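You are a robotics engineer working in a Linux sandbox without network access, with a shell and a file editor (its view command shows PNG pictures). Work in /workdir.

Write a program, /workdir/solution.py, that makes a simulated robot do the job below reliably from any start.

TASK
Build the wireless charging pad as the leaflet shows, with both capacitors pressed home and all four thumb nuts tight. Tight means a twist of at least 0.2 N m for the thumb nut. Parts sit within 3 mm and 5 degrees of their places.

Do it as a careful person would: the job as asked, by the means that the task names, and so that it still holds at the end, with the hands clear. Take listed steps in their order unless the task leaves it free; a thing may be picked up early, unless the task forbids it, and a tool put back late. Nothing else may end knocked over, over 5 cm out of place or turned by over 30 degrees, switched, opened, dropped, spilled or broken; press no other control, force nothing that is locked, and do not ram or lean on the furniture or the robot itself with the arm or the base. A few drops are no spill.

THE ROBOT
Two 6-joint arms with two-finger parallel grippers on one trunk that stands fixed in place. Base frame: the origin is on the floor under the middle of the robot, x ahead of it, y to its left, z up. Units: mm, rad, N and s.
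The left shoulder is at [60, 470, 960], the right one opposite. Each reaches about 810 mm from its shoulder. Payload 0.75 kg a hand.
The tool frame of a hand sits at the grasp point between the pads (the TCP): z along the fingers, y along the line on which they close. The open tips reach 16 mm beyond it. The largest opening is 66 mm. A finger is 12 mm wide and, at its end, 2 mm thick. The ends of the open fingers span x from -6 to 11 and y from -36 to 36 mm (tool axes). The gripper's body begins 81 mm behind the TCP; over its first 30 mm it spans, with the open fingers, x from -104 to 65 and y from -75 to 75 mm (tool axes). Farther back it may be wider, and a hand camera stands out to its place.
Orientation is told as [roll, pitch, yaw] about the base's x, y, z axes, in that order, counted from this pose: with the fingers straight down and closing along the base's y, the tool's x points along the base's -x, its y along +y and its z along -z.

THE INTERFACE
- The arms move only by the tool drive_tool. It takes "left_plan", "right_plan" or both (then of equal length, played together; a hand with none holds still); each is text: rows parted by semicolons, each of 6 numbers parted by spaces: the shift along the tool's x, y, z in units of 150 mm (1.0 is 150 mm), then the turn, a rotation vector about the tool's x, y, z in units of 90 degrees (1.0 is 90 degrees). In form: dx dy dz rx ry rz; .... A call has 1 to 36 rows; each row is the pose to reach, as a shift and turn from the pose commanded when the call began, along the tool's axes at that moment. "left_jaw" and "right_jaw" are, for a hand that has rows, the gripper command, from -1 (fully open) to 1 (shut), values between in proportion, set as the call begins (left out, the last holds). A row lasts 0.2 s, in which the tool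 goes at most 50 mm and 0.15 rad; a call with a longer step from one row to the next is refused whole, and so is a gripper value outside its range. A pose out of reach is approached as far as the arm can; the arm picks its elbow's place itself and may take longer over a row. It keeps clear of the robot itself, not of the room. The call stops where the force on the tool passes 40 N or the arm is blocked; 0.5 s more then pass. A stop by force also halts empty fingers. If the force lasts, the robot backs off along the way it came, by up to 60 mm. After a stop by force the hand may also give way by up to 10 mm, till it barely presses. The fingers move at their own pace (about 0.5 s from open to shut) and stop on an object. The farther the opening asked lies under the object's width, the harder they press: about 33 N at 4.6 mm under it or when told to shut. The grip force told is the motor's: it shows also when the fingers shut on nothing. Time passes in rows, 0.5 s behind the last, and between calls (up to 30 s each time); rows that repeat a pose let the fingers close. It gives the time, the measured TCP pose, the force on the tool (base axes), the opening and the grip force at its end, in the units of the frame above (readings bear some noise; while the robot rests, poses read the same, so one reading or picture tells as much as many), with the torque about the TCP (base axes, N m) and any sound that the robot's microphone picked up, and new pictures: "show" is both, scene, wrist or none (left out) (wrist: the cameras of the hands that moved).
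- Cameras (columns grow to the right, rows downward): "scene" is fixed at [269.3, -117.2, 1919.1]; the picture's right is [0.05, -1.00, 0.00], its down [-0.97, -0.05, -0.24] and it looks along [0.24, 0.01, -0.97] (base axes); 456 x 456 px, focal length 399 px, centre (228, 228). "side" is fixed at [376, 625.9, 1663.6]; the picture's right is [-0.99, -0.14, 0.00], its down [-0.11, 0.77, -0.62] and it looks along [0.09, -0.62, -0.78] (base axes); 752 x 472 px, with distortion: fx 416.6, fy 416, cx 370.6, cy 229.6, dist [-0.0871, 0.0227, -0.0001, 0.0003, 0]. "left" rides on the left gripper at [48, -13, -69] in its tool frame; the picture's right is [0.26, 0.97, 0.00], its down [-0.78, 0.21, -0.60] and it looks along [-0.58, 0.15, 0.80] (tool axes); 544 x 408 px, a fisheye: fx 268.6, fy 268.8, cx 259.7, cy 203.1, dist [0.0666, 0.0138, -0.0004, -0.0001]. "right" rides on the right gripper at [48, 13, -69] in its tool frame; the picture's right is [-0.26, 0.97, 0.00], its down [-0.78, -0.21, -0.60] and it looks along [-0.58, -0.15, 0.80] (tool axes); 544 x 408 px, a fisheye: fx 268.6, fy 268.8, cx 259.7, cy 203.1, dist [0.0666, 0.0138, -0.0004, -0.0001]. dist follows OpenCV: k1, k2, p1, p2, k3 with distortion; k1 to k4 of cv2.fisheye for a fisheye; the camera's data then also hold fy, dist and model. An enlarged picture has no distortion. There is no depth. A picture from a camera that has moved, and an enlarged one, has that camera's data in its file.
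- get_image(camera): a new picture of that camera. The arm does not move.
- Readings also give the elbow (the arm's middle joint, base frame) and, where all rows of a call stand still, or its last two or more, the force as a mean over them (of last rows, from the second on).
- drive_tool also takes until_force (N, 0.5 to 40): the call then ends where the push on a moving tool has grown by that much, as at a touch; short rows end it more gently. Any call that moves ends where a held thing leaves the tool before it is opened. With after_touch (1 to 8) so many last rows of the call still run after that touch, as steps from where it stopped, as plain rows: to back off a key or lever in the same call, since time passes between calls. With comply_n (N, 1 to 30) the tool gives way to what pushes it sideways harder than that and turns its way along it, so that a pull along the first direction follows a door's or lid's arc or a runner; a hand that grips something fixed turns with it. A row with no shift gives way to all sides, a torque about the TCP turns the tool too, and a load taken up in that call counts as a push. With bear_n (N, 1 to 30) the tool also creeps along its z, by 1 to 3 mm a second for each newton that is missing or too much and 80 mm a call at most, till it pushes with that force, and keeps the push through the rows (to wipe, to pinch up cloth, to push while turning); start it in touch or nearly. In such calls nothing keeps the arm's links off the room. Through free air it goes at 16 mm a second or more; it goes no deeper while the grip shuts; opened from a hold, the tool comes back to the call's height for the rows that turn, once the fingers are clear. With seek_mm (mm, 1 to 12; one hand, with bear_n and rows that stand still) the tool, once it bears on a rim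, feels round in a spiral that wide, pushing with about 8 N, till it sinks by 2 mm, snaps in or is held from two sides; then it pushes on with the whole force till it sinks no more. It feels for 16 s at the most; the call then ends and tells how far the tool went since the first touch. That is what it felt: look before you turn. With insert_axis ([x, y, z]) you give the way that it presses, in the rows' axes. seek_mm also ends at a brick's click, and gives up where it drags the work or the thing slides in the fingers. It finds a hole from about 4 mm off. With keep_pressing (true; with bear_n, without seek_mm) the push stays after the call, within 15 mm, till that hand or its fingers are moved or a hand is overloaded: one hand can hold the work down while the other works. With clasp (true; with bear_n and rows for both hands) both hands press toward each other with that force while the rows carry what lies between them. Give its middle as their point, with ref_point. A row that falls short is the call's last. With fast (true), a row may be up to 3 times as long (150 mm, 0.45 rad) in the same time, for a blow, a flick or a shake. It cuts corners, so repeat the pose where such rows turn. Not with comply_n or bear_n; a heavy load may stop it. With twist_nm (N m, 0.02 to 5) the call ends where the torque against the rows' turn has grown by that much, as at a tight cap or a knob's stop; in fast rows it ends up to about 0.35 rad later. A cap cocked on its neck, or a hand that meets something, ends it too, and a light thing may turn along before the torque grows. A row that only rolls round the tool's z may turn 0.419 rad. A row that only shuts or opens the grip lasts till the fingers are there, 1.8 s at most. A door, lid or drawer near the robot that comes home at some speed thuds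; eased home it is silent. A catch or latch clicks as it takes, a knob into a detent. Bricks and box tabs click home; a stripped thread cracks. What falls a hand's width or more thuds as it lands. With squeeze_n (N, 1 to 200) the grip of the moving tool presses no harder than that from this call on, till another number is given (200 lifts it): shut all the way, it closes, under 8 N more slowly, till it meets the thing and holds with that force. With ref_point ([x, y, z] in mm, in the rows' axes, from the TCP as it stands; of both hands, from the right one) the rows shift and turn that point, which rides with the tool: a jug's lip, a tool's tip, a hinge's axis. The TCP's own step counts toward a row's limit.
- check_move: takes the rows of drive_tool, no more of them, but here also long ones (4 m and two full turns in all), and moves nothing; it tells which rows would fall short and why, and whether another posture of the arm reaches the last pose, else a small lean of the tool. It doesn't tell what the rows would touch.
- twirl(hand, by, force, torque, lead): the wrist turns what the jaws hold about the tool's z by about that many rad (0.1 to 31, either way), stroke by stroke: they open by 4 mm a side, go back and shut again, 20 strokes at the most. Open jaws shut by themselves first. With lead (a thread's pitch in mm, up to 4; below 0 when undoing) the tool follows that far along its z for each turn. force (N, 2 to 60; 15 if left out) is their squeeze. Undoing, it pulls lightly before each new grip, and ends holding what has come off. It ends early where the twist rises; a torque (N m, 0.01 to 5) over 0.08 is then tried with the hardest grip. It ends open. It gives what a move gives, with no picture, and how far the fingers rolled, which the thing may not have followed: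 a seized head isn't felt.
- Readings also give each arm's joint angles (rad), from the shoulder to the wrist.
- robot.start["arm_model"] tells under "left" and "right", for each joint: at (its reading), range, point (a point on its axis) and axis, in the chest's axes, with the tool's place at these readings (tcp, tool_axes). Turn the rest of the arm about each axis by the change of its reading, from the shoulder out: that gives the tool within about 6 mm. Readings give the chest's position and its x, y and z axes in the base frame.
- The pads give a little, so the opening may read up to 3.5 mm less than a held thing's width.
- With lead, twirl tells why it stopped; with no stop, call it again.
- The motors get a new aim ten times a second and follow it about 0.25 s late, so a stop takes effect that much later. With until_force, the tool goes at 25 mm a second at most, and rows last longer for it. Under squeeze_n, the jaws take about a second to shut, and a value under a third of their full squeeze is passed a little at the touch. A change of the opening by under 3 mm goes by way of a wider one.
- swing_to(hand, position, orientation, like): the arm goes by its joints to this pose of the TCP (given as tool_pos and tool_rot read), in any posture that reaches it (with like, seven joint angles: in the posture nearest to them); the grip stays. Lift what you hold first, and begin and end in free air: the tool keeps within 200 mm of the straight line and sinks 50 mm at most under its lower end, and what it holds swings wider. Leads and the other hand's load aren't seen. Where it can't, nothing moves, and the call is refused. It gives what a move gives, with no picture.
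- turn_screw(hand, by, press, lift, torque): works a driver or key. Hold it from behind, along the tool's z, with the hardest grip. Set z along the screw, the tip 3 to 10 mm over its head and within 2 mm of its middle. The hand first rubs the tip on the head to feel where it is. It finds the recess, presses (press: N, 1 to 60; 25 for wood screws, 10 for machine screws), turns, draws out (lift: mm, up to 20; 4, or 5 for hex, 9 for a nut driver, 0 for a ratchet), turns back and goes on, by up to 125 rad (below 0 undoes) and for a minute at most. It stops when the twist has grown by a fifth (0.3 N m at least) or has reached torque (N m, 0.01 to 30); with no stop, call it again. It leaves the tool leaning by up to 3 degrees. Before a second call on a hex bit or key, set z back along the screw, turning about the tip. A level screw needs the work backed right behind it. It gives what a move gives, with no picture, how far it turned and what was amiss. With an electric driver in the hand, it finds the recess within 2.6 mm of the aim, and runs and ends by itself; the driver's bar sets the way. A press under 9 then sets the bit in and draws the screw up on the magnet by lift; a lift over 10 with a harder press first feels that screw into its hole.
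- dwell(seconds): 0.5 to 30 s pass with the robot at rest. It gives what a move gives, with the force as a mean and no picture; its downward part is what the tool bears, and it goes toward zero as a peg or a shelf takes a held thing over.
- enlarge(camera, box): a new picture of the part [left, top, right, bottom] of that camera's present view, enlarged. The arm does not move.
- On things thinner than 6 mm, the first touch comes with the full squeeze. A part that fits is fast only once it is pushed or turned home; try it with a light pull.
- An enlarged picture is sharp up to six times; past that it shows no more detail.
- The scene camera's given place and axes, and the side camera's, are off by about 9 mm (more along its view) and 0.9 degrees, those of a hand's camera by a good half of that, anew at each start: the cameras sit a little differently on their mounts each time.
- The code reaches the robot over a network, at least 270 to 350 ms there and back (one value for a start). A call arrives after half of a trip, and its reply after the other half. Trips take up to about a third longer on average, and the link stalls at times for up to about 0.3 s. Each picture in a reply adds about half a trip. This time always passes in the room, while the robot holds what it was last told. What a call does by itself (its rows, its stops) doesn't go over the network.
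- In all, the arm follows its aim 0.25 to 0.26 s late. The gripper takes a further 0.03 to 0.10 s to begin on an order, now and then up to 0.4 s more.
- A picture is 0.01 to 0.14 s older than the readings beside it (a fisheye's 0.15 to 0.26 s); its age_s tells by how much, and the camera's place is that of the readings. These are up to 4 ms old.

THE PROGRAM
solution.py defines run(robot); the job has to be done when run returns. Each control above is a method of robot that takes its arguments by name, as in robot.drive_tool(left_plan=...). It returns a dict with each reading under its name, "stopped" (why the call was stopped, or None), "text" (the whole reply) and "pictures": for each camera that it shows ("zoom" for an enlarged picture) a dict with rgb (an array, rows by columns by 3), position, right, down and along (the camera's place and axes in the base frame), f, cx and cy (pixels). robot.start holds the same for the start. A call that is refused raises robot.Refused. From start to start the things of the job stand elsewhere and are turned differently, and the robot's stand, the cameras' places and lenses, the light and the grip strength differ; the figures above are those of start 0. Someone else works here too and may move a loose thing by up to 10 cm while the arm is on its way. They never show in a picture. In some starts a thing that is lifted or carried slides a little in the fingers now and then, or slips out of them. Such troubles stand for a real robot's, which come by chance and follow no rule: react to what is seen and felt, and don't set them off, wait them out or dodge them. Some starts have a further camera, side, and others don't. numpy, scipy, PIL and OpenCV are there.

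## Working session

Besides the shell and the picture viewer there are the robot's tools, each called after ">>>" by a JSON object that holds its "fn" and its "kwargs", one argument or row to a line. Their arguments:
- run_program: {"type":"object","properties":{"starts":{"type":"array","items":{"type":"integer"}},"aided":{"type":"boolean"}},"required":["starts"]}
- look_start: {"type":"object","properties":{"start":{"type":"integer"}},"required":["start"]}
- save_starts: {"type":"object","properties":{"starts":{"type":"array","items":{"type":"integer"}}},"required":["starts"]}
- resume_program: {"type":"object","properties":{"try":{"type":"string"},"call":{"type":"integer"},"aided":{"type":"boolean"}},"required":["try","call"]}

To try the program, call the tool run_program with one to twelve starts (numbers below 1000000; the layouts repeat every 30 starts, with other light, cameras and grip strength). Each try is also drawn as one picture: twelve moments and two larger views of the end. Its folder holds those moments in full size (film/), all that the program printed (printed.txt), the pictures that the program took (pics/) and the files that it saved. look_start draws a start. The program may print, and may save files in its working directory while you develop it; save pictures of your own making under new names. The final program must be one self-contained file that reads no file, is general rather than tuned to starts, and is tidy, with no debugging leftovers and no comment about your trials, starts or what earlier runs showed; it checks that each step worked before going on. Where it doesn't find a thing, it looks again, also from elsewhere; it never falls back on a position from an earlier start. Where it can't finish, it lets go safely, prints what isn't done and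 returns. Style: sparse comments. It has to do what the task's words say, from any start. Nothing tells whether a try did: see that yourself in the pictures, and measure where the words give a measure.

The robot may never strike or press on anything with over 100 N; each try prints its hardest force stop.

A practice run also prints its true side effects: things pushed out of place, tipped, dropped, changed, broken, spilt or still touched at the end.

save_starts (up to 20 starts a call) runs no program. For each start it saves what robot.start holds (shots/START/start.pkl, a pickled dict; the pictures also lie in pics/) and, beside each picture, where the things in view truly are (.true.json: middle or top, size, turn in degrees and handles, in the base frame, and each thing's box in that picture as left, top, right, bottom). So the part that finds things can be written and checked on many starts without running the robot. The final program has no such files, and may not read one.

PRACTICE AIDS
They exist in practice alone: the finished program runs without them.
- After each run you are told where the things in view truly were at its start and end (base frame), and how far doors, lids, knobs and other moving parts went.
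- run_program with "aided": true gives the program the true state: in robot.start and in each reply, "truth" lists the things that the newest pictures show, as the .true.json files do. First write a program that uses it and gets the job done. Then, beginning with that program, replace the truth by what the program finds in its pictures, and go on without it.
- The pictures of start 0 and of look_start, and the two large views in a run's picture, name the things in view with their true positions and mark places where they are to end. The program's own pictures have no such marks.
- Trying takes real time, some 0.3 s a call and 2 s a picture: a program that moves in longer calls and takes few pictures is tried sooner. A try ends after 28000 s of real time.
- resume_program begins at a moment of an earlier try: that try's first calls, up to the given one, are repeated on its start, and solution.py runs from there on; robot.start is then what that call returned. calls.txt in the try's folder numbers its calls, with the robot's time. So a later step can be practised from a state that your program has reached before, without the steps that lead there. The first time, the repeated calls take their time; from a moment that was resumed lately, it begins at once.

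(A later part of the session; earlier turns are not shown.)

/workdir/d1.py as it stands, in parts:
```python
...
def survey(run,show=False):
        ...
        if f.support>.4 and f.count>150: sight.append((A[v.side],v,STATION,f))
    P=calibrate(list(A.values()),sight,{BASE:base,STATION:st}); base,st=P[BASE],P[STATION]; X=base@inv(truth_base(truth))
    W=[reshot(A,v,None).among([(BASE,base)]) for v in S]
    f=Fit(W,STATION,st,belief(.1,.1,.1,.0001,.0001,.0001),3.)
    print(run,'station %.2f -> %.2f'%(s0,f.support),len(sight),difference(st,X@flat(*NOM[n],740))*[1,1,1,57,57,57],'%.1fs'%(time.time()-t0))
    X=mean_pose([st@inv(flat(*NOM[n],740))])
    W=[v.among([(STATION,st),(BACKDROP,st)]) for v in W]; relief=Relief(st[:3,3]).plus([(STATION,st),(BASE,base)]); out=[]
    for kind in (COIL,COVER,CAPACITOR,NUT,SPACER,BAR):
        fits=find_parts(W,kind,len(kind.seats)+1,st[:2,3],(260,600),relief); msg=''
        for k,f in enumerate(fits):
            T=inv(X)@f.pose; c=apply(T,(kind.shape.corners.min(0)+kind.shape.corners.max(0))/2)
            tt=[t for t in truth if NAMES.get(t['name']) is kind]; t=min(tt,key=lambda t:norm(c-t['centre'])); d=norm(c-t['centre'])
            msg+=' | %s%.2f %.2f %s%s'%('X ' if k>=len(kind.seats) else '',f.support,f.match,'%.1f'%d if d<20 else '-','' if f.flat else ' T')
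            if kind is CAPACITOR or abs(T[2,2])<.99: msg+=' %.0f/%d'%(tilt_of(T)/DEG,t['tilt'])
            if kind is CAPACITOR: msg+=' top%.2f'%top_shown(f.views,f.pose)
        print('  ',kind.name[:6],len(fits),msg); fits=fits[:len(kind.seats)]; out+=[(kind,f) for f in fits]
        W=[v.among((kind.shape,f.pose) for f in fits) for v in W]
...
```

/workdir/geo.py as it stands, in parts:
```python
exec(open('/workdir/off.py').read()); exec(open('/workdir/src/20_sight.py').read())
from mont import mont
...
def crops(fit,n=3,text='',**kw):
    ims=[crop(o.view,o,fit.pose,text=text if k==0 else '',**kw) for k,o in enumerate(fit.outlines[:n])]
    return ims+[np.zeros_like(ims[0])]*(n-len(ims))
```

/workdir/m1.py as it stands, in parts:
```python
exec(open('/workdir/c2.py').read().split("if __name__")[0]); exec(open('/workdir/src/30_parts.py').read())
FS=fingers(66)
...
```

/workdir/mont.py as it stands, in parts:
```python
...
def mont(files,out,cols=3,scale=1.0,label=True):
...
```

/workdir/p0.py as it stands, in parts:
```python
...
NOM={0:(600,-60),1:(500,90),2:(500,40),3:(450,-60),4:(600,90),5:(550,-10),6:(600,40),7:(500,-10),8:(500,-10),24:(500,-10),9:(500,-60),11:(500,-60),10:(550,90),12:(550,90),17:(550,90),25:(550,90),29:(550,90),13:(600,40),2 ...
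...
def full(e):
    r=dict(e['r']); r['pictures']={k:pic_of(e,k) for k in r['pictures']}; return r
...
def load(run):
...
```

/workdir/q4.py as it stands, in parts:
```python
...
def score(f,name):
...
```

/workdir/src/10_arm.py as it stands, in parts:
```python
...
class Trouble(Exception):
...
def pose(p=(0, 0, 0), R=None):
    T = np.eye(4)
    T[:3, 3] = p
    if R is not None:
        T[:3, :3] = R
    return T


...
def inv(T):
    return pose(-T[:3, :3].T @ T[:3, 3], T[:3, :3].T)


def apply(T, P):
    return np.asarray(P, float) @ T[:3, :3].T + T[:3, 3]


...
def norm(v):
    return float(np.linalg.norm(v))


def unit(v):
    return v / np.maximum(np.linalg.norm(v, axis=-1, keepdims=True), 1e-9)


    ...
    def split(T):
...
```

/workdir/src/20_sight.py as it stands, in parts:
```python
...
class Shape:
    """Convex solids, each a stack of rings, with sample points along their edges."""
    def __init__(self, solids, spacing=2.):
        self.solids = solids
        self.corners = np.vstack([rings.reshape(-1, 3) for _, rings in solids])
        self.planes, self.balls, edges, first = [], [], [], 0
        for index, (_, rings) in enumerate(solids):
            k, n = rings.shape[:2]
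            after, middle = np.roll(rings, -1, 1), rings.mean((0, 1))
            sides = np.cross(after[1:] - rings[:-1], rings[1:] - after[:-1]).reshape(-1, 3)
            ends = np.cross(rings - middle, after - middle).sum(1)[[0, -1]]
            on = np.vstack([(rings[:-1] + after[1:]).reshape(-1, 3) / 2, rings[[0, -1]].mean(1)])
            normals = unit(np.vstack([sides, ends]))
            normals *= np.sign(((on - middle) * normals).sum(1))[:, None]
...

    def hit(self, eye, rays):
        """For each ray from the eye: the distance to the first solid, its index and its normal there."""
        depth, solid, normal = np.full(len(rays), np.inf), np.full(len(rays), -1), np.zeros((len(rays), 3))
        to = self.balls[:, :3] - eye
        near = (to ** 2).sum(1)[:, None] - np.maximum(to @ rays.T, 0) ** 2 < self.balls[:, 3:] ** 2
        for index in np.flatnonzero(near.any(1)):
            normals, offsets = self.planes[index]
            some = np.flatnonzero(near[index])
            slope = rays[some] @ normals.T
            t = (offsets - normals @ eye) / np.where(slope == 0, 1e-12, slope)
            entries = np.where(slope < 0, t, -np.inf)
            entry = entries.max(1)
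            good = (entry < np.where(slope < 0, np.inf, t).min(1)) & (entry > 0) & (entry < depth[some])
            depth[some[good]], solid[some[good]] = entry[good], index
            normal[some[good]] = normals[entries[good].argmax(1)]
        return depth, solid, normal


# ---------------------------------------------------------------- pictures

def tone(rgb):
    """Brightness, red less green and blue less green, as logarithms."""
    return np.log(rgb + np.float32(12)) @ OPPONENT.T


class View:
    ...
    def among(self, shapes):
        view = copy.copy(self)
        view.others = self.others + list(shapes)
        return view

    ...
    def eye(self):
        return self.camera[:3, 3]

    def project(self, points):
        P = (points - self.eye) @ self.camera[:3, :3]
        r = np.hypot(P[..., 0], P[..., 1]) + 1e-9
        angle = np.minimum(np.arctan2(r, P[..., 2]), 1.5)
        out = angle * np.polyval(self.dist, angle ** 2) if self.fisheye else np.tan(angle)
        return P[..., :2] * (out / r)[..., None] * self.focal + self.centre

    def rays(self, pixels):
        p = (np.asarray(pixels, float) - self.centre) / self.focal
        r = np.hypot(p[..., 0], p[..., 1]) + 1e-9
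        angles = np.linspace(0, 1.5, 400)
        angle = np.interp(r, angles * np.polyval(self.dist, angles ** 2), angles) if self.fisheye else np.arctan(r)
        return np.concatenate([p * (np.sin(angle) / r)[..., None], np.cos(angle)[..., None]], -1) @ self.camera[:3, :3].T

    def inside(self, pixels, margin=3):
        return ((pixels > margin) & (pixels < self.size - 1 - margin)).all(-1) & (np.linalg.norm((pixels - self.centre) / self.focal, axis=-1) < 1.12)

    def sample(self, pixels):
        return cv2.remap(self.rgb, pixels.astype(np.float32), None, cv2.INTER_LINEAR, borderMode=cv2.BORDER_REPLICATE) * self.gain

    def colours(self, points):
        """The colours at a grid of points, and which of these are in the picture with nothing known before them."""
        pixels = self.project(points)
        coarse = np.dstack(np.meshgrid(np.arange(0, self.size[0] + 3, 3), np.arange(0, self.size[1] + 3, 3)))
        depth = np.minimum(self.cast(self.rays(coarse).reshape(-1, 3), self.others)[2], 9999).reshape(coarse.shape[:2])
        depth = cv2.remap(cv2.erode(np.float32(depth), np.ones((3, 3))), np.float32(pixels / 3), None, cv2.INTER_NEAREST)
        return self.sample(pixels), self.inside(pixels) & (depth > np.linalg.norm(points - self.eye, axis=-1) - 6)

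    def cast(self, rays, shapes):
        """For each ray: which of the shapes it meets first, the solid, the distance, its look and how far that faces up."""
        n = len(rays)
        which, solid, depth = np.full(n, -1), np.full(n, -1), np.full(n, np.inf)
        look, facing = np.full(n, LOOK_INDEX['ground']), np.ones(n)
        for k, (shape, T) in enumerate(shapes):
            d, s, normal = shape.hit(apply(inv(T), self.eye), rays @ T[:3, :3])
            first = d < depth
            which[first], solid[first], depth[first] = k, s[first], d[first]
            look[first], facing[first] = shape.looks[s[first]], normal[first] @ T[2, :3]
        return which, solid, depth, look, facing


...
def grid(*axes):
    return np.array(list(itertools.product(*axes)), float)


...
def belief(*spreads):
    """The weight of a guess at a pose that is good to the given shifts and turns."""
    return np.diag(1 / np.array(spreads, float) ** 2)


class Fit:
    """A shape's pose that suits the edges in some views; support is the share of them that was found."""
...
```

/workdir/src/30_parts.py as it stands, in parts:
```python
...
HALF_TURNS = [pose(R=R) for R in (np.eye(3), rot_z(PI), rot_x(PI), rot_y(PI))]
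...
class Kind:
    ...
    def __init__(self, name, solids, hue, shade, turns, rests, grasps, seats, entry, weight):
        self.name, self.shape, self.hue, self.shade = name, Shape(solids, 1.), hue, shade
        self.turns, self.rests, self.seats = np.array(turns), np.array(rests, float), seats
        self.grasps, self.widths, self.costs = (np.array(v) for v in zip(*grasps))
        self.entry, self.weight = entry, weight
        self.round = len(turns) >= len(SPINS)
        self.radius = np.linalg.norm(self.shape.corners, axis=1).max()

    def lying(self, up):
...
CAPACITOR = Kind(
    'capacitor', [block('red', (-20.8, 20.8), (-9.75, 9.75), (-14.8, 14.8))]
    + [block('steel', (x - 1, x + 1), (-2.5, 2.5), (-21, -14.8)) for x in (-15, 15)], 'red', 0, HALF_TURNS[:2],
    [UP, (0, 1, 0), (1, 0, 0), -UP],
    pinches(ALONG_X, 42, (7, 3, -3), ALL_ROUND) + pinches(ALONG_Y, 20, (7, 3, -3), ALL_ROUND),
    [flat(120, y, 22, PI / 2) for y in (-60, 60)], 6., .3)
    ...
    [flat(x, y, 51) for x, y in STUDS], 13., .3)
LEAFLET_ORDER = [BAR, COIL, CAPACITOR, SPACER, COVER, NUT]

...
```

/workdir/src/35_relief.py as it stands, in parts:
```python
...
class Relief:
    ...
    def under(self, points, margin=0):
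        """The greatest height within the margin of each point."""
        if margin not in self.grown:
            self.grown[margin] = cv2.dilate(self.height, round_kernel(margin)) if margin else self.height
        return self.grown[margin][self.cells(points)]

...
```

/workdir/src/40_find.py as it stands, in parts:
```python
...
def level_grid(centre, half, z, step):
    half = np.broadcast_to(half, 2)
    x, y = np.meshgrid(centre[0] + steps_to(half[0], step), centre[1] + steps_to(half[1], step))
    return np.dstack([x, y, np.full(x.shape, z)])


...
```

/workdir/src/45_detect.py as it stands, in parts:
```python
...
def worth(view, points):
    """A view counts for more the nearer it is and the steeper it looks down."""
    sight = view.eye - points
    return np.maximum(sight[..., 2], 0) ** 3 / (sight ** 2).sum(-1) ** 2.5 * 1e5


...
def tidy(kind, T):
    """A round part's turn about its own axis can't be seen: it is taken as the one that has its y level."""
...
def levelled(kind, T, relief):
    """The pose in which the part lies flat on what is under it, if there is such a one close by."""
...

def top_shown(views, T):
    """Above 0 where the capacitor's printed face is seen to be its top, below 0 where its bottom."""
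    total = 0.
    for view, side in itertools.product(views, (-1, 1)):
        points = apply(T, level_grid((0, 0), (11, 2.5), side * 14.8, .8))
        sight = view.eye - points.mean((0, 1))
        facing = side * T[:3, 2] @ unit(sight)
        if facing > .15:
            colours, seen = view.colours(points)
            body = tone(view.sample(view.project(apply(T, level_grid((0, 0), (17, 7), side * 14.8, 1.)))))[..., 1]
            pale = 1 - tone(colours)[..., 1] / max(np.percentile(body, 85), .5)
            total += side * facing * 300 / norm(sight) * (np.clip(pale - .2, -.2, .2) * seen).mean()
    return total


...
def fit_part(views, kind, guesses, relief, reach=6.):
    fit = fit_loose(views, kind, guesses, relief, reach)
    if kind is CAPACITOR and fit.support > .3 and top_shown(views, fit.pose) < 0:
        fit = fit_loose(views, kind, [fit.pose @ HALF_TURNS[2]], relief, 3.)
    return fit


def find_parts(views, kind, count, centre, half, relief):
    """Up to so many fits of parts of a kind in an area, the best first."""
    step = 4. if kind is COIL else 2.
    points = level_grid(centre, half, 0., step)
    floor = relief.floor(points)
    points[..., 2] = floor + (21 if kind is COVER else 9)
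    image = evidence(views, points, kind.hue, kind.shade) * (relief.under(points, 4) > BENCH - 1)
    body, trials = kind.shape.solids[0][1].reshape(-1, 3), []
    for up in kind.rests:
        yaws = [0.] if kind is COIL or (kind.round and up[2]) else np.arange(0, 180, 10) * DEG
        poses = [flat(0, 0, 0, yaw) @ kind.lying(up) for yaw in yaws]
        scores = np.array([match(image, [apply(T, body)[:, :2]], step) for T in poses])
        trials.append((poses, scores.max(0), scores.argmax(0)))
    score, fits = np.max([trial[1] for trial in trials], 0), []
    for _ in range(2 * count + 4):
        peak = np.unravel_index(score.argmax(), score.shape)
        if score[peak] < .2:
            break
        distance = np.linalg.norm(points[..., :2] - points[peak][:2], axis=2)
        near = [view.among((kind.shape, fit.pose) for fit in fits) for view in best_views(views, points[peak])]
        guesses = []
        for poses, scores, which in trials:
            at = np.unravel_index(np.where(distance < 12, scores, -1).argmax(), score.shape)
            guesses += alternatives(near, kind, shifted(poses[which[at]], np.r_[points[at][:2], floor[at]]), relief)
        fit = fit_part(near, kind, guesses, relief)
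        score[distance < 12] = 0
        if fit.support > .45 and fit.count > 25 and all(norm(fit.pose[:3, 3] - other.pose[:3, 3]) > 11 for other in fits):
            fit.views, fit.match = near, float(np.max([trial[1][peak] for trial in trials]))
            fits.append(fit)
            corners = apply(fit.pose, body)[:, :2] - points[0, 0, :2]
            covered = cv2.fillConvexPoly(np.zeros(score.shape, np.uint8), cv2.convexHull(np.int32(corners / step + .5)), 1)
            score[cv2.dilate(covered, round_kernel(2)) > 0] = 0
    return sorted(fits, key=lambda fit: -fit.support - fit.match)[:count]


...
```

```bash
cd /workdir && export OMP_NUM_THREADS=1 && python3 - <<'EOF'
s=open('src/20_sight.py').read()
a=s.index('    def hit(self'); b=s.index('\n\n# ---------------------------------------------------------------- pictures')
s=s[:a]+'''    def hit(self, eye, rays, depth):
        """Yields, solid by solid, the rays that meet it sooner than their depth says, with its normals there. Updates the depths."""
        to = self.balls[:, :3] - eye
        near = to @ rays.T > np.sqrt(np.maximum((to ** 2).sum(1) - self.balls[:, 3] ** 2, 0))[:, None]
        near[(to ** 2).sum(1) < self.balls[:, 3] ** 2] = True
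        for index in np.flatnonzero(near.any(1)):
            normals, offsets = self.planes[index]
            some = np.flatnonzero(near[index])
            slope = normals @ rays[some].T + 1e-12
            t = (offsets - normals @ eye)[:, None] / slope
            entries = np.where(slope < 0, t, -np.inf)
            entry = entries.max(0)
            good = (entry < np.where(slope < 0, np.inf, t).min(0)) & (entry > 0) & (entry < depth[some])
            if good.any():
                depth[some[good]] = entry[good]
                yield index, some[good], normals[entries[:, good].argmax(0)]
'''+s[b:]
a=s.index('        for k, (shape, T) in enumerate(shapes):'); b=s.index('        return which, solid, depth, look, facing')
s=s[:a]+'''        middle = unit(rays.sum(0))
        cone = np.arccos(min((rays @ middle).min(initial=1), 1))
        for k, (shape, T) in enumerate(shapes):
            to = T[:3, 3] - self.eye
            if norm(to) > shape.radius and np.arccos(min(unit(to) @ middle, 1)) > cone + np.arcsin(shape.radius / norm(to)):
                continue
            for index, some, normals in shape.hit(apply(inv(T), self.eye), rays @ T[:3, :3], depth):
                which[some], solid[some], look[some], facing[some] = k, index, shape.looks[index], normals @ T[2, :3]
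'''+s[b:]
s=s.replace("""        self.planes, self.balls, edges, first""","""        self.radius = np.linalg.norm(self.corners, axis=1).max()
        self.planes, self.balls, edges, first""")
a=s.index('    def colours(self'); b=s.index('    def cast(')
s=s[:a]+'''    def colours(self, points):
        """The colours at a grid of points, and which of these are in the picture with nothing known before them."""
        pixels = self.project(points)
        low, high = (np.clip(v(pixels, (0, 1)), 0, self.size) for v in (np.min, np.max))
        step = 4. if (high - low).max() > 200 else 2.
        coarse = np.dstack(np.meshgrid(*(np.arange(a - step, b + 2 * step, step) for a, b in zip(low, high))))
        depth = np.minimum(self.cast(self.rays(coarse).reshape(-1, 3), self.others)[2], 9999).reshape(coarse.shape[:2])
        depth = cv2.remap(cv2.erode(np.float32(depth), np.ones((3, 3))), np.float32((pixels - low) / step + 1), None, cv2.INTER_NEAREST)
        return self.sample(pixels), self.inside(pixels) & (depth > np.linalg.norm(points - self.eye, axis=-1) - 6)

'''+s[b:]
s=s.replace('''    def colours(self, points):
        """The colours at a grid of points, and which of these are in the picture with nothing known before them."""''','''    def colours(self, points, slack=6.):
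        """The colours at a grid of points, and which of these are in the picture with nothing known before them."""''').replace("axis=-1) - 6)","axis=-1) - slack)")
open('src/20_sight.py','w').write(s)
s=open('src/30_parts.py').read()
s=s.replace("        self.radius = np.linalg.norm(self.shape.corners, axis=1).max()\n","")
open('src/30_parts.py','w').write(s)
EOF
cat > d2.py <<'EOF'
exec(open('/workdir/d1.py').read().split("if __name__")[0])
ims=[]
for s in sys.argv[2:]:
    out=survey(f'010_start{s}')
    for k,f in out:
        if k.name[:3] in sys.argv[1]: ims+=crops(f,text='%s %.2f %.2f'%(s,f.support,f.match),half=36,scale=2)
mont(ims,'v/a.png',9,1)
EOF
python3 d2.py spa,fer 28 15 
```

```text
010_start28 station 0.57 -> 0.59 26 [ 0.12  0.24 -0.04  0.    0.   -0.04] 2.2s
   coil 1  | 0.71 0.60 0.6
   cover 1  | 0.73 0.50 0.5
   capaci 2  | 0.59 0.74 0.3 T 61/65 top0.00 | 0.67 0.60 0.5 0/0 top0.31
   thumb  4  | 0.74 0.83 - | 0.70 0.85 - | 0.66 0.84 - | 0.51 0.82 0.6
   spacer 5  | 0.93 0.49 0.4 | 0.93 0.44 0.7 | 0.92 0.40 0.2 | 0.79 0.35 - T 65/0 | X 0.68 0.37 - 90/0
   ferrit 7  | 0.83 0.54 1.3 | 0.84 0.53 0.4 | 0.69 0.53 0.2 | 0.70 0.52 2.3 T | 0.70 0.42 - T 8/0 | 0.62 0.48 0.8 | X 0.57 0.50 3.4
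   14.3s
010_start15 station 0.62 -> 0.63 24 [ 0.37 -0.02  0.04  0.    0.    0.2 ] 2.7s
   coil 1  | 0.80 0.66 1.1
   cover 2  | 0.82 0.59 0.5 | X 0.71 0.43 - T
   capaci 2  | 0.74 0.83 6.3 90/90 top0.02 | 0.82 0.57 1.5 0/0 top0.38
   thumb  4  | 0.77 0.87 - | 0.74 0.85 - | 0.71 0.85 0.8 | 0.67 0.75 -
   spacer 5  | 0.99 0.42 0.3 | 0.96 0.36 0.4 | 0.86 0.43 0.3 | 0.86 0.33 0.3 | X 0.62 0.37 - T 68/0
   ferrit 7  | 0.83 0.62 0.6 | 0.81 0.60 0.8 | 0.82 0.57 1.8 | 0.79 0.58 0.7 | 0.83 0.54 0.3 | 0.62 0.57 0.6 | X 0.68 0.35 - T 84/0
   14.6s
```

View /workdir/v/a.png

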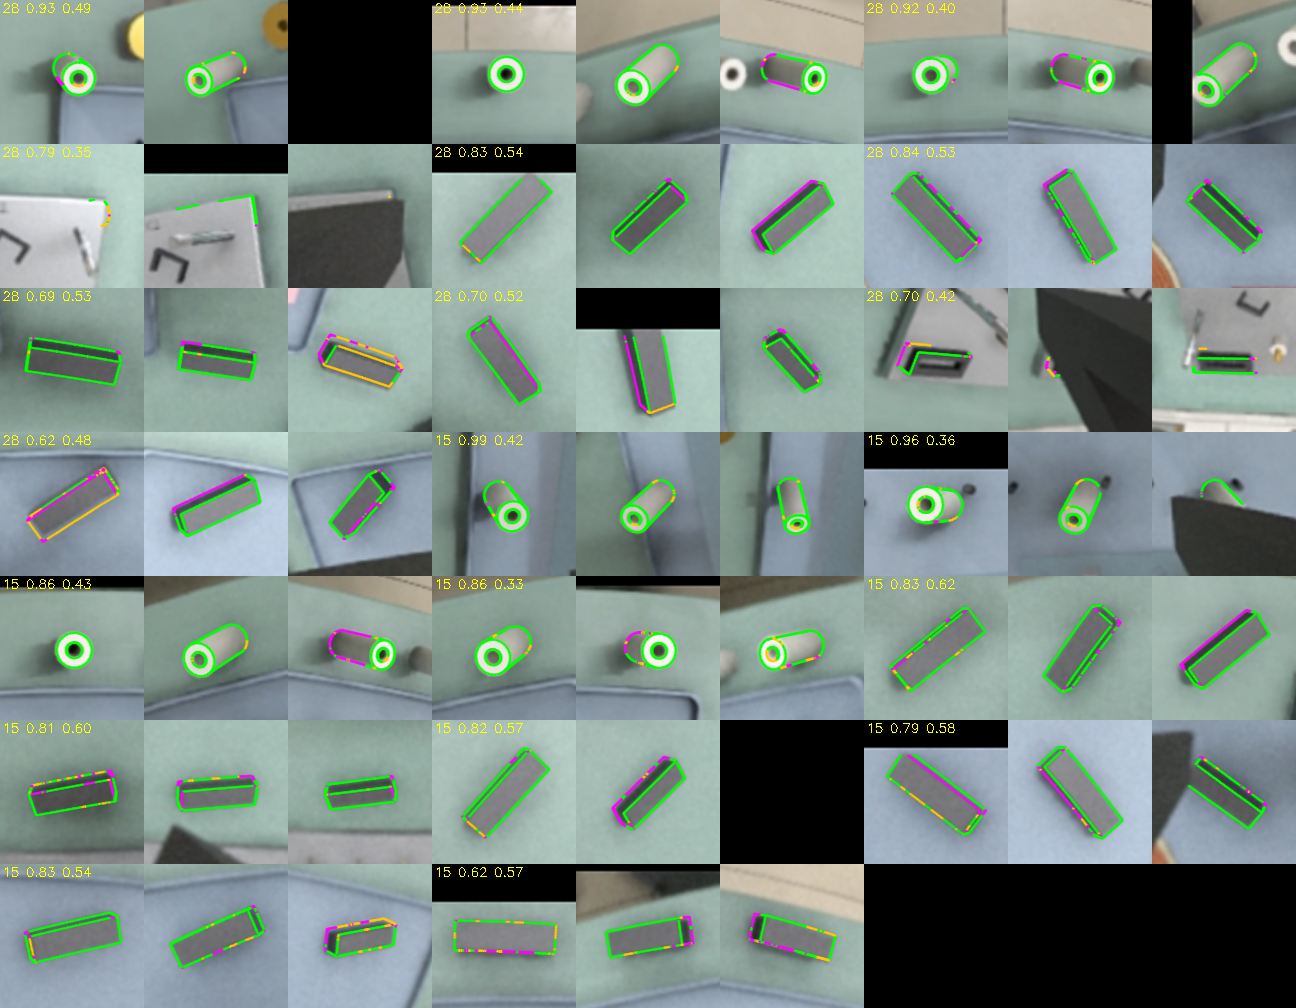

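```bash
cd /workdir && export OMP_NUM_THREADS=1 && python3 - <<'EOF'
s=open('src/45_detect.py').read()
a=s.index('def top_shown'); b=s.index('def find_parts')
s=s[:a]+'''def right_way_up(views, T):
    """Above 0 where the capacitor's print and legs are seen where T has them, below 0 where at the other end."""
    total = 0.
    for view, (side, turn) in itertools.product(views, ((1, np.eye(4)), (-1, HALF_TURNS[2]))):
        P, sight = T @ turn, view.eye - T[:3, 3]
        facing, nearness = P[:3, 2] @ unit(sight), 300 / norm(sight)
        if facing > .15:
            colours, seen = view.colours(apply(P, level_grid((0, 0), (11, 2.5), 14.8, .8)))
            red = tone(view.sample(view.project(apply(P, level_grid((0, 0), (17, 7), 14.8, 1.)))))[..., 1]
            pale = 1 - tone(colours)[..., 1] / max(np.percentile(red, 85), .5)
            total += side * facing * nearness * (np.clip(pale - .2, -.2, .2) * seen).mean()
        for x in (-15, 15):
            points = apply(P, grid(x + np.array([-4., 0, 4]), [0], (-17.5, -18.5, -19.5)).reshape(3, 3, 3))
            colours, seen = view.among([(CAPACITOR_BODY, P)]).colours(points, 3.)
            left, middle, right = tone(colours).mean(1) * (1, 2, 2)
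            total += side * seen.all() * nearness * .2 * min(norm(middle - left), norm(middle - right), .4)
    return total


def sunk(kind, T, relief):
    """How deep the part would lie in what is under it."""
    points = apply(T, kind.shape.points[::3])
    return np.max(np.min([relief.under(points + d) for d in grid((-2, 2), (-2, 2), [0])], 0) - points[:, 2])


def fit_loose(views, kind, guesses, relief, reach=6.):
    """The best of the fits from some guesses, laid flat where that suits the views as well."""
    fits = sorted((Fit(views, kind.shape, T, belief(6, 6, 4, .25, .25, .3), reach) for T in guesses), key=lambda fit: -fit.support)
    best = None
    for fit in [fit for fit in fits[:3] if fit.support >= fits[0].support - .2]:
        fit.flat, level = False, levelled(kind, tidy(kind, fit.pose), relief)
        if level is not None:
            other = Fit(views, kind.shape, level, belief(5, 5, .3, .004, .004, .3), 3.)
            other.flat, other.support = True, other.support + .1
            fit = other if other.support > fit.support else fit
        if fit.count < 30 or sunk(kind, fit.pose, relief) > 4:
            fit.support = 0.
        fit.merit = fit.support + .1 * (abs(fit.pose[2, 2]) > .95)
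        best = fit if best is None or fit.merit > best.merit else best
    best.pose = tidy(kind, best.pose)
    return best


def fit_part(views, kind, guesses, relief, reach=6.):
    """As fit_loose, and with a capacitor the right way round."""
    if kind is not CAPACITOR:
        return fit_loose(views, kind, guesses, relief, reach)
    fit = fit_loose(views, kind, guesses + [T @ HALF_TURNS[2] for T in guesses if abs(T[2, 2]) < .9][:0], relief, reach)
    if fit.support > .3 and right_way_up(views, fit.pose) < 0:
        fit = fit_loose(views, kind, [fit.pose @ HALF_TURNS[2]], relief, 3.)
    return fit


'''+s[b:]
s=s.replace("guesses + [T @ HALF_TURNS[2] for T in guesses if abs(T[2, 2]) < .9][:0]","guesses")
s=s.replace("""    if kind is not CAPACITOR:
        return fit_loose(views, kind, guesses, relief, reach)
    fit = fit_loose(views, kind, guesses, relief, reach)
    if fit.support > .3 and""","""    fit = fit_loose(views, kind, guesses, relief, reach)
    if kind is CAPACITOR and fit.support > .3 and""")
s=s.replace("""    for _ in range(2 * count + 4):
        peak = np.unravel_index(score.argmax(), score.shape)
        if score[peak] < .2:
            break""","""    for _ in range(2 * count + 10):
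        peak = np.unravel_index(score.argmax(), score.shape)
        if score[peak] < .2 or sum(fit.merit > .8 + score[peak] for fit in fits) >= count:
            break""")
s=s.replace("""        if fit.support > .45 and fit.count > 25 and all(""","""        if fit.support > .45 and all(""")
s=s.replace("""            fit.views, fit.match = near, float(np.max([trial[1][peak] for trial in trials]))
""","""            fit.views, fit.merit = near, fit.merit + max(trial[1][peak] for trial in trials)
""").replace("key=lambda fit: -fit.support - fit.match)","key=lambda fit: -fit.merit)")
open('src/45_detect.py','w').write(s)
s=open('src/30_parts.py').read()
s=s.replace("LEAFLET_ORDER =","CAPACITOR_BODY = Shape(CAPACITOR.shape.solids[:1])\nLEAFLET_ORDER =")
open('src/30_parts.py','w').write(s)
s=open('d1.py').read().replace('f.match','f.merit').replace('top_shown','right_way_up').replace("len(kind.seats)+1,","len(kind.seats),")
open('d1.py','w').write(s)
EOF
sed -i 's/f.match/f.merit/' d2.py
(python3 d1.py 0 6 9 11 13 15 > v/o1.txt &  python3 d1.py 16 22 24 25 26 28 > v/o2.txt; wait); cat v/o1.txt v/o2.txt | cut -c1-150
```

```text
010_start0 station 0.62 -> 0.63 25 [ 0.01  0.37 -0.01  0.    0.   -0.01] 2.4s
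   coil 1  | 0.78 1.51 0.8
   cover 1  | 0.81 1.52 0.6
   capaci 2  | 0.87 1.59 1.3 0/2 top0.09 | 0.82 1.51 0.7 0/0 top0.12
   thumb  4  | 0.74 1.67 0.5 | 0.69 1.63 - | 0.66 1.61 - | 0.68 1.55 -
   spacer 4  | 0.97 1.52 0.7 | 0.80 1.38 - 90/0 | 0.86 1.33 0.7 | 0.77 1.21 - 90/0
   ferrit 6  | 0.92 1.58 0.4 | 0.97 1.56 0.6 | 0.85 1.54 0.5 | 0.83 1.50 0.5 | 0.75 1.42 0.3 | 0.79 1.41 0.5
   9.1s
010_start6 station 0.38 -> 0.37 25 [  1.95 -10.43  -0.03   0.     0.     1.22] 2.4s
   coil 1  | 0.81 1.59 8.9
   cover 1  | 0.75 1.39 11.6
   capaci 2  | 0.71 1.46 10.3 T 2/0 top0.12 | 0.59 1.30 12.2 90/90 top-0.02
   thumb  4  | 0.74 1.71 - | 0.69 1.59 14.9 | 0.63 1.51 - | 0.61 1.36 -
   spacer 3  | 0.76 1.15 - 90/0 | 0.56 1.05 - | 0.51 0.90 - 90/0
   ferrit 6  | 0.92 1.51 6.5 | 0.85 1.50 7.3 | 0.72 1.39 12.7 | 0.69 1.36 10.5 | 0.73 1.32 12.0 | 0.59 1.20 15.0 T
   9.4s
010_start9 station 0.45 -> 0.50 23 [-0.9  -0.32 -0.04  0.    0.    0.2 ] 2.2s
   coil 1  | 0.84 1.60 0.8
   cover 1  | 0.75 1.36 0.6
   capaci 2  | 0.79 1.55 0.6 T 2/0 top0.07 | 0.82 1.55 0.7 90/90 top0.37
   thumb  4  | 0.69 1.66 - | 0.67 1.65 - | 0.62 1.46 - | 0.62 1.40 0.6
   spacer 4  | 0.85 1.44 0.5 | 0.90 1.40 0.2 | 0.86 1.32 0.7 | 0.87 1.30 0.8
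   ferrit 6  | 0.91 1.50 0.3 | 0.83 1.41 0.5 | 0.75 1.41 1.0 | 0.84 1.36 0.4 | 0.79 1.32 0.6 | 0.72 1.29 0.3
   8.3s
010_start11 station 0.53 -> 0.56 24 [-0.07 -0.1   0.08  0.    0.    0.16] 2.2s
   coil 1  | 0.85 1.59 0.8
   cover 1  | 0.75 1.46 0.9
   capaci 2  | 0.84 1.67 1.0 90/90 top0.06 | 0.88 1.58 1.6 T 16/16 top0.05
   thumb  4  | 0.73 1.66 - | 0.68 1.54 - | 0.56 1.46 0.5 | 0.58 1.46 -
   spacer 4  | 1.06 1.58 - 90/0 | 1.07 1.56 - 90/0 | 0.90 1.50 - 90/0 | 0.71 1.21 1.5
   ferrit 6  | 0.96 1.64 0.2 | 1.00 1.64 0.4 | 0.95 1.59 0.4 | 0.87 1.55 0.8 | 0.79 1.52 0.5 | 0.86 1.51 0.5
   8.2s
010_start13 station 0.55 -> 0.60 25 [-0.5  -0.02  0.05  0.    0.    0.06] 2.5s
   coil 1  | 0.79 1.55 2.5
   cover 1  | 0.75 1.41 0.9
   capaci 2  | 0.83 1.60 1.3 0/3 top0.03 | 0.64 1.34 2.2 T 75/75 top0.16
   thumb  4  | 0.79 1.70 0.4 | 0.71 1.67 - | 0.64 1.58 - | 0.68 1.53 - T
   spacer 4  | 1.04 1.53 - 90/0 | 0.95 1.46 1.3 | 1.03 1.45 - 90/0 | 0.83 1.34 - 90/0
   ferrit 6  | 0.85 1.53 0.4 | 0.85 1.49 0.3 | 0.80 1.49 0.5 | 0.80 1.47 0.9 | 0.69 1.32 0.2 | 0.71 1.32 0.3
   9.3s
010_start15 station 0.62 -> 0.63 24 [ 0.37 -0.02  0.04  0.    0.    0.2 ] 2.6s
   coil 1  | 0.82 1.57 1.1
   cover 1  | 0.84 1.54 0.5
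   capaci 2  | 0.76 1.58 6.3 90/90 top0.01 | 0.84 1.51 1.5 0/0 top0.06
   thumb  4  | 0.79 1.76 - | 0.76 1.70 - | 0.73 1.68 0.8 | 0.69 1.54 -
   spacer 4  | 1.01 1.53 0.3 | 0.98 1.44 0.4 | 0.88 1.41 0.3 | 0.88 1.32 0.3
   ferrit 6  | 0.85 1.57 0.6 | 0.83 1.53 0.8 | 0.84 1.50 1.8 | 0.81 1.49 0.7 | 0.85 1.49 0.3 | 0.64 1.32 0.6
   10.1s
010_start16 station 0.53 -> 0.56 24 [-0.52  0.19  0.02  0.    0.    0.04] 2.3s
   coil 1  | 0.80 1.56 1.0
   cover 1  | 0.81 1.49 0.4
   capaci 2  | 0.85 1.46 1.2 0/3 top0.04 | 0.74 1.43 1.0 T 3/2 top0.12
   thumb  4  | 0.71 1.66 0.7 | 0.66 1.58 - | 0.61 1.52 - | 0.54 1.17 -
   spacer 4  | 0.85 1.53 0.7 90/90 | 0.96 1.44 0.9 | 0.78 1.12 - 90/0 | 0.58 0.90 - T 87/0
   ferrit 6  | 0.88 1.58 1.2 | 0.88 1.57 0.4 | 0.80 1.52 0.6 | 0.80 1.51 0.5 | 0.79 1.47 0.1 | 0.78 1.45 0.4
   9.3s
010_start22 station 0.55 -> 0.57 25 [-0.34  0.22  0.05  0.    0.   -0.39] 2.3s
   coil 1  | 0.87 1.62 0.9
   cover 1  | 0.75 1.43 0.5
   capaci 2  | 0.78 1.57 0.9 90/90 top0.13 | 0.83 1.56 0.6 90/90 top0.31
   thumb  4  | 0.71 1.65 - | 0.68 1.65 - | 0.71 1.46 0.3 | 0.67 1.33 -
   spacer 4  | 1.00 1.53 - 90/0 | 0.93 1.49 - T 88/0 | 1.00 1.47 - 90/0 | 0.87 1.44 - 90/0
   ferrit 6  | 0.83 1.45 0.1 | 0.80 1.42 0.5 | 0.81 1.38 0.5 | 0.77 1.38 0.6 | 0.71 1.36 0.5 | 0.76 1.33 0.4
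   8.7s
010_start24 station 0.60 -> 0.60 24 [-0.92 -0.23  0.01  0.    0.    0.41] 2.0s
   coil 1  | 0.88 1.63 0.8
   cover 1  | 0.80 1.44 0.6
   capaci 2  | 0.95 1.69 0.6 0/0 top0.05 | 0.86 1.33 1.0 T 10/11 top0.04
   thumb  4  | 0.75 1.70 0.2 | 0.68 1.63 - | 0.70 1.50 - | 0.67 1.44 -
   spacer 4  | 0.93 1.55 0.8 | 0.88 1.30 0.6 | 0.77 1.08 - 90/0 | 0.67 0.95 - 90/0
   ferrit 6  | 0.82 1.53 0.3 | 0.83 1.47 0.4 | 0.80 1.42 0.5 | 0.76 1.40 0.4 | 0.71 1.37 0.2 | 0.74 1.35 0.7
   8.3s
010_start25 station 0.58 -> 0.59 24 [-0.35  0.36  0.    0.    0.   -0.02] 2.1s
   coil 1  | 0.84 1.58 0.8
   cover 1  | 0.74 1.41 0.3
   capaci 2  | 0.94 1.66 0.6 0/0 top0.07 | 0.48 1.01 6.3 T 57/33 top0.05
   thumb  4  | 0.71 1.66 - | 0.72 1.65 0.7 | 0.65 1.61 - | 0.67 1.59 -
   spacer 4  | 0.98 1.44 0.7 | 0.91 1.38 0.5 | 0.80 1.16 - 90/0 | 0.67 1.11 - T 88/0
   ferrit 6  | 0.80 1.48 1.3 | 0.83 1.46 0.6 | 0.77 1.45 0.8 | 0.72 1.43 0.7 | 0.77 1.38 0.5 | 0.69 1.34 0.3
   10.1s
010_start26 station 0.46 -> 0.48 26 [ 0.19 -0.39  0.    0.    0.   -0.33] 2.6s
   coil 1  | 0.72 1.47 2.2
   cover 1  | 0.78 1.39 0.5
   capaci 2  | 0.63 1.31 0.5 0/0 top0.13 | 0.50 1.21 8.2 T 117/81 top0.07
   thumb  4  | 0.68 1.62 - | 0.63 1.56 - | 0.62 1.55 0.5 | 0.61 1.53 -
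   spacer 4  | 1.03 1.54 0.4 | 0.99 1.50 0.5 | 0.87 1.37 0.5 | 0.70 1.05 - T 89/0
   ferrit 6  | 0.74 1.34 0.3 | 0.75 1.27 0.9 | 0.72 1.27 1.2 | 0.64 1.20 1.2 | 0.63 1.13 0.6 | 0.58 1.10 0.4
   11.6s
010_start28 station 0.57 -> 0.59 26 [ 0.12  0.24 -0.04  0.    0.   -0.04] 2.7s
   coil 1  | 0.73 1.42 0.6
   cover 1  | 0.75 1.36 0.5
   capaci 2  | 0.69 1.39 0.5 0/0 top0.08 | 0.59 1.33 0.3 T 61/65 top0.01
   thumb  4  | 0.76 1.69 - | 0.72 1.67 - | 0.68 1.62 - | 0.53 1.46 0.6
   spacer 4  | 0.95 1.55 0.4 | 0.95 1.49 0.7 | 0.94 1.44 0.2 | 0.70 1.06 - 90/0
   ferrit 6  | 0.85 1.49 1.3 | 0.86 1.49 0.4 | 0.71 1.35 0.2 | 0.70 1.32 2.3 T | 0.64 1.22 0.8 | 0.59 1.19 3.4
   10.5s
```

```bash
cd /workdir && export OMP_NUM_THREADS=1 && python3 d2.py spa,cap 22 25 26 >/dev/null; cat > s4.py <<'EOF'
exec(open('/workdir/p0.py').read())
def ortho(V,x0,x1,y0,y1,z,res=1.):
    X,Y=np.meshgrid(np.arange(x1,x0,-res),np.arange(y1,y0,-res),indexing='ij'); P=np.dstack([X,Y,np.full(X.shape,z)])
    best=np.zeros(X.shape); out=np.zeros(X.shape+(3,))
    for v in V:
        c,seen=v.colours(P); s=seen*worth(v,P)
        b=s>best; out[b]=c[b]; best=np.maximum(best,s)
    return np.clip(out,0,255)[:,:,::-1].astype(np.uint8).copy()
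if __name__=='__main__':
  ims=[]
  for s in map(int,sys.argv[1:]):
    L,A,V,base,truth,X=load(f'010_start{s}'); nx,ny=apply(X,(*NOM[s],740))[:2]
    ims.append(ortho([v for v in V if v.tag=='survey'],nx-260,nx+260,ny-600,ny+600,750.,1.2))
  mont(ims,'v/b.png',1,1)
EOF
python3 s4.py 6
```

```text
(no output)
```

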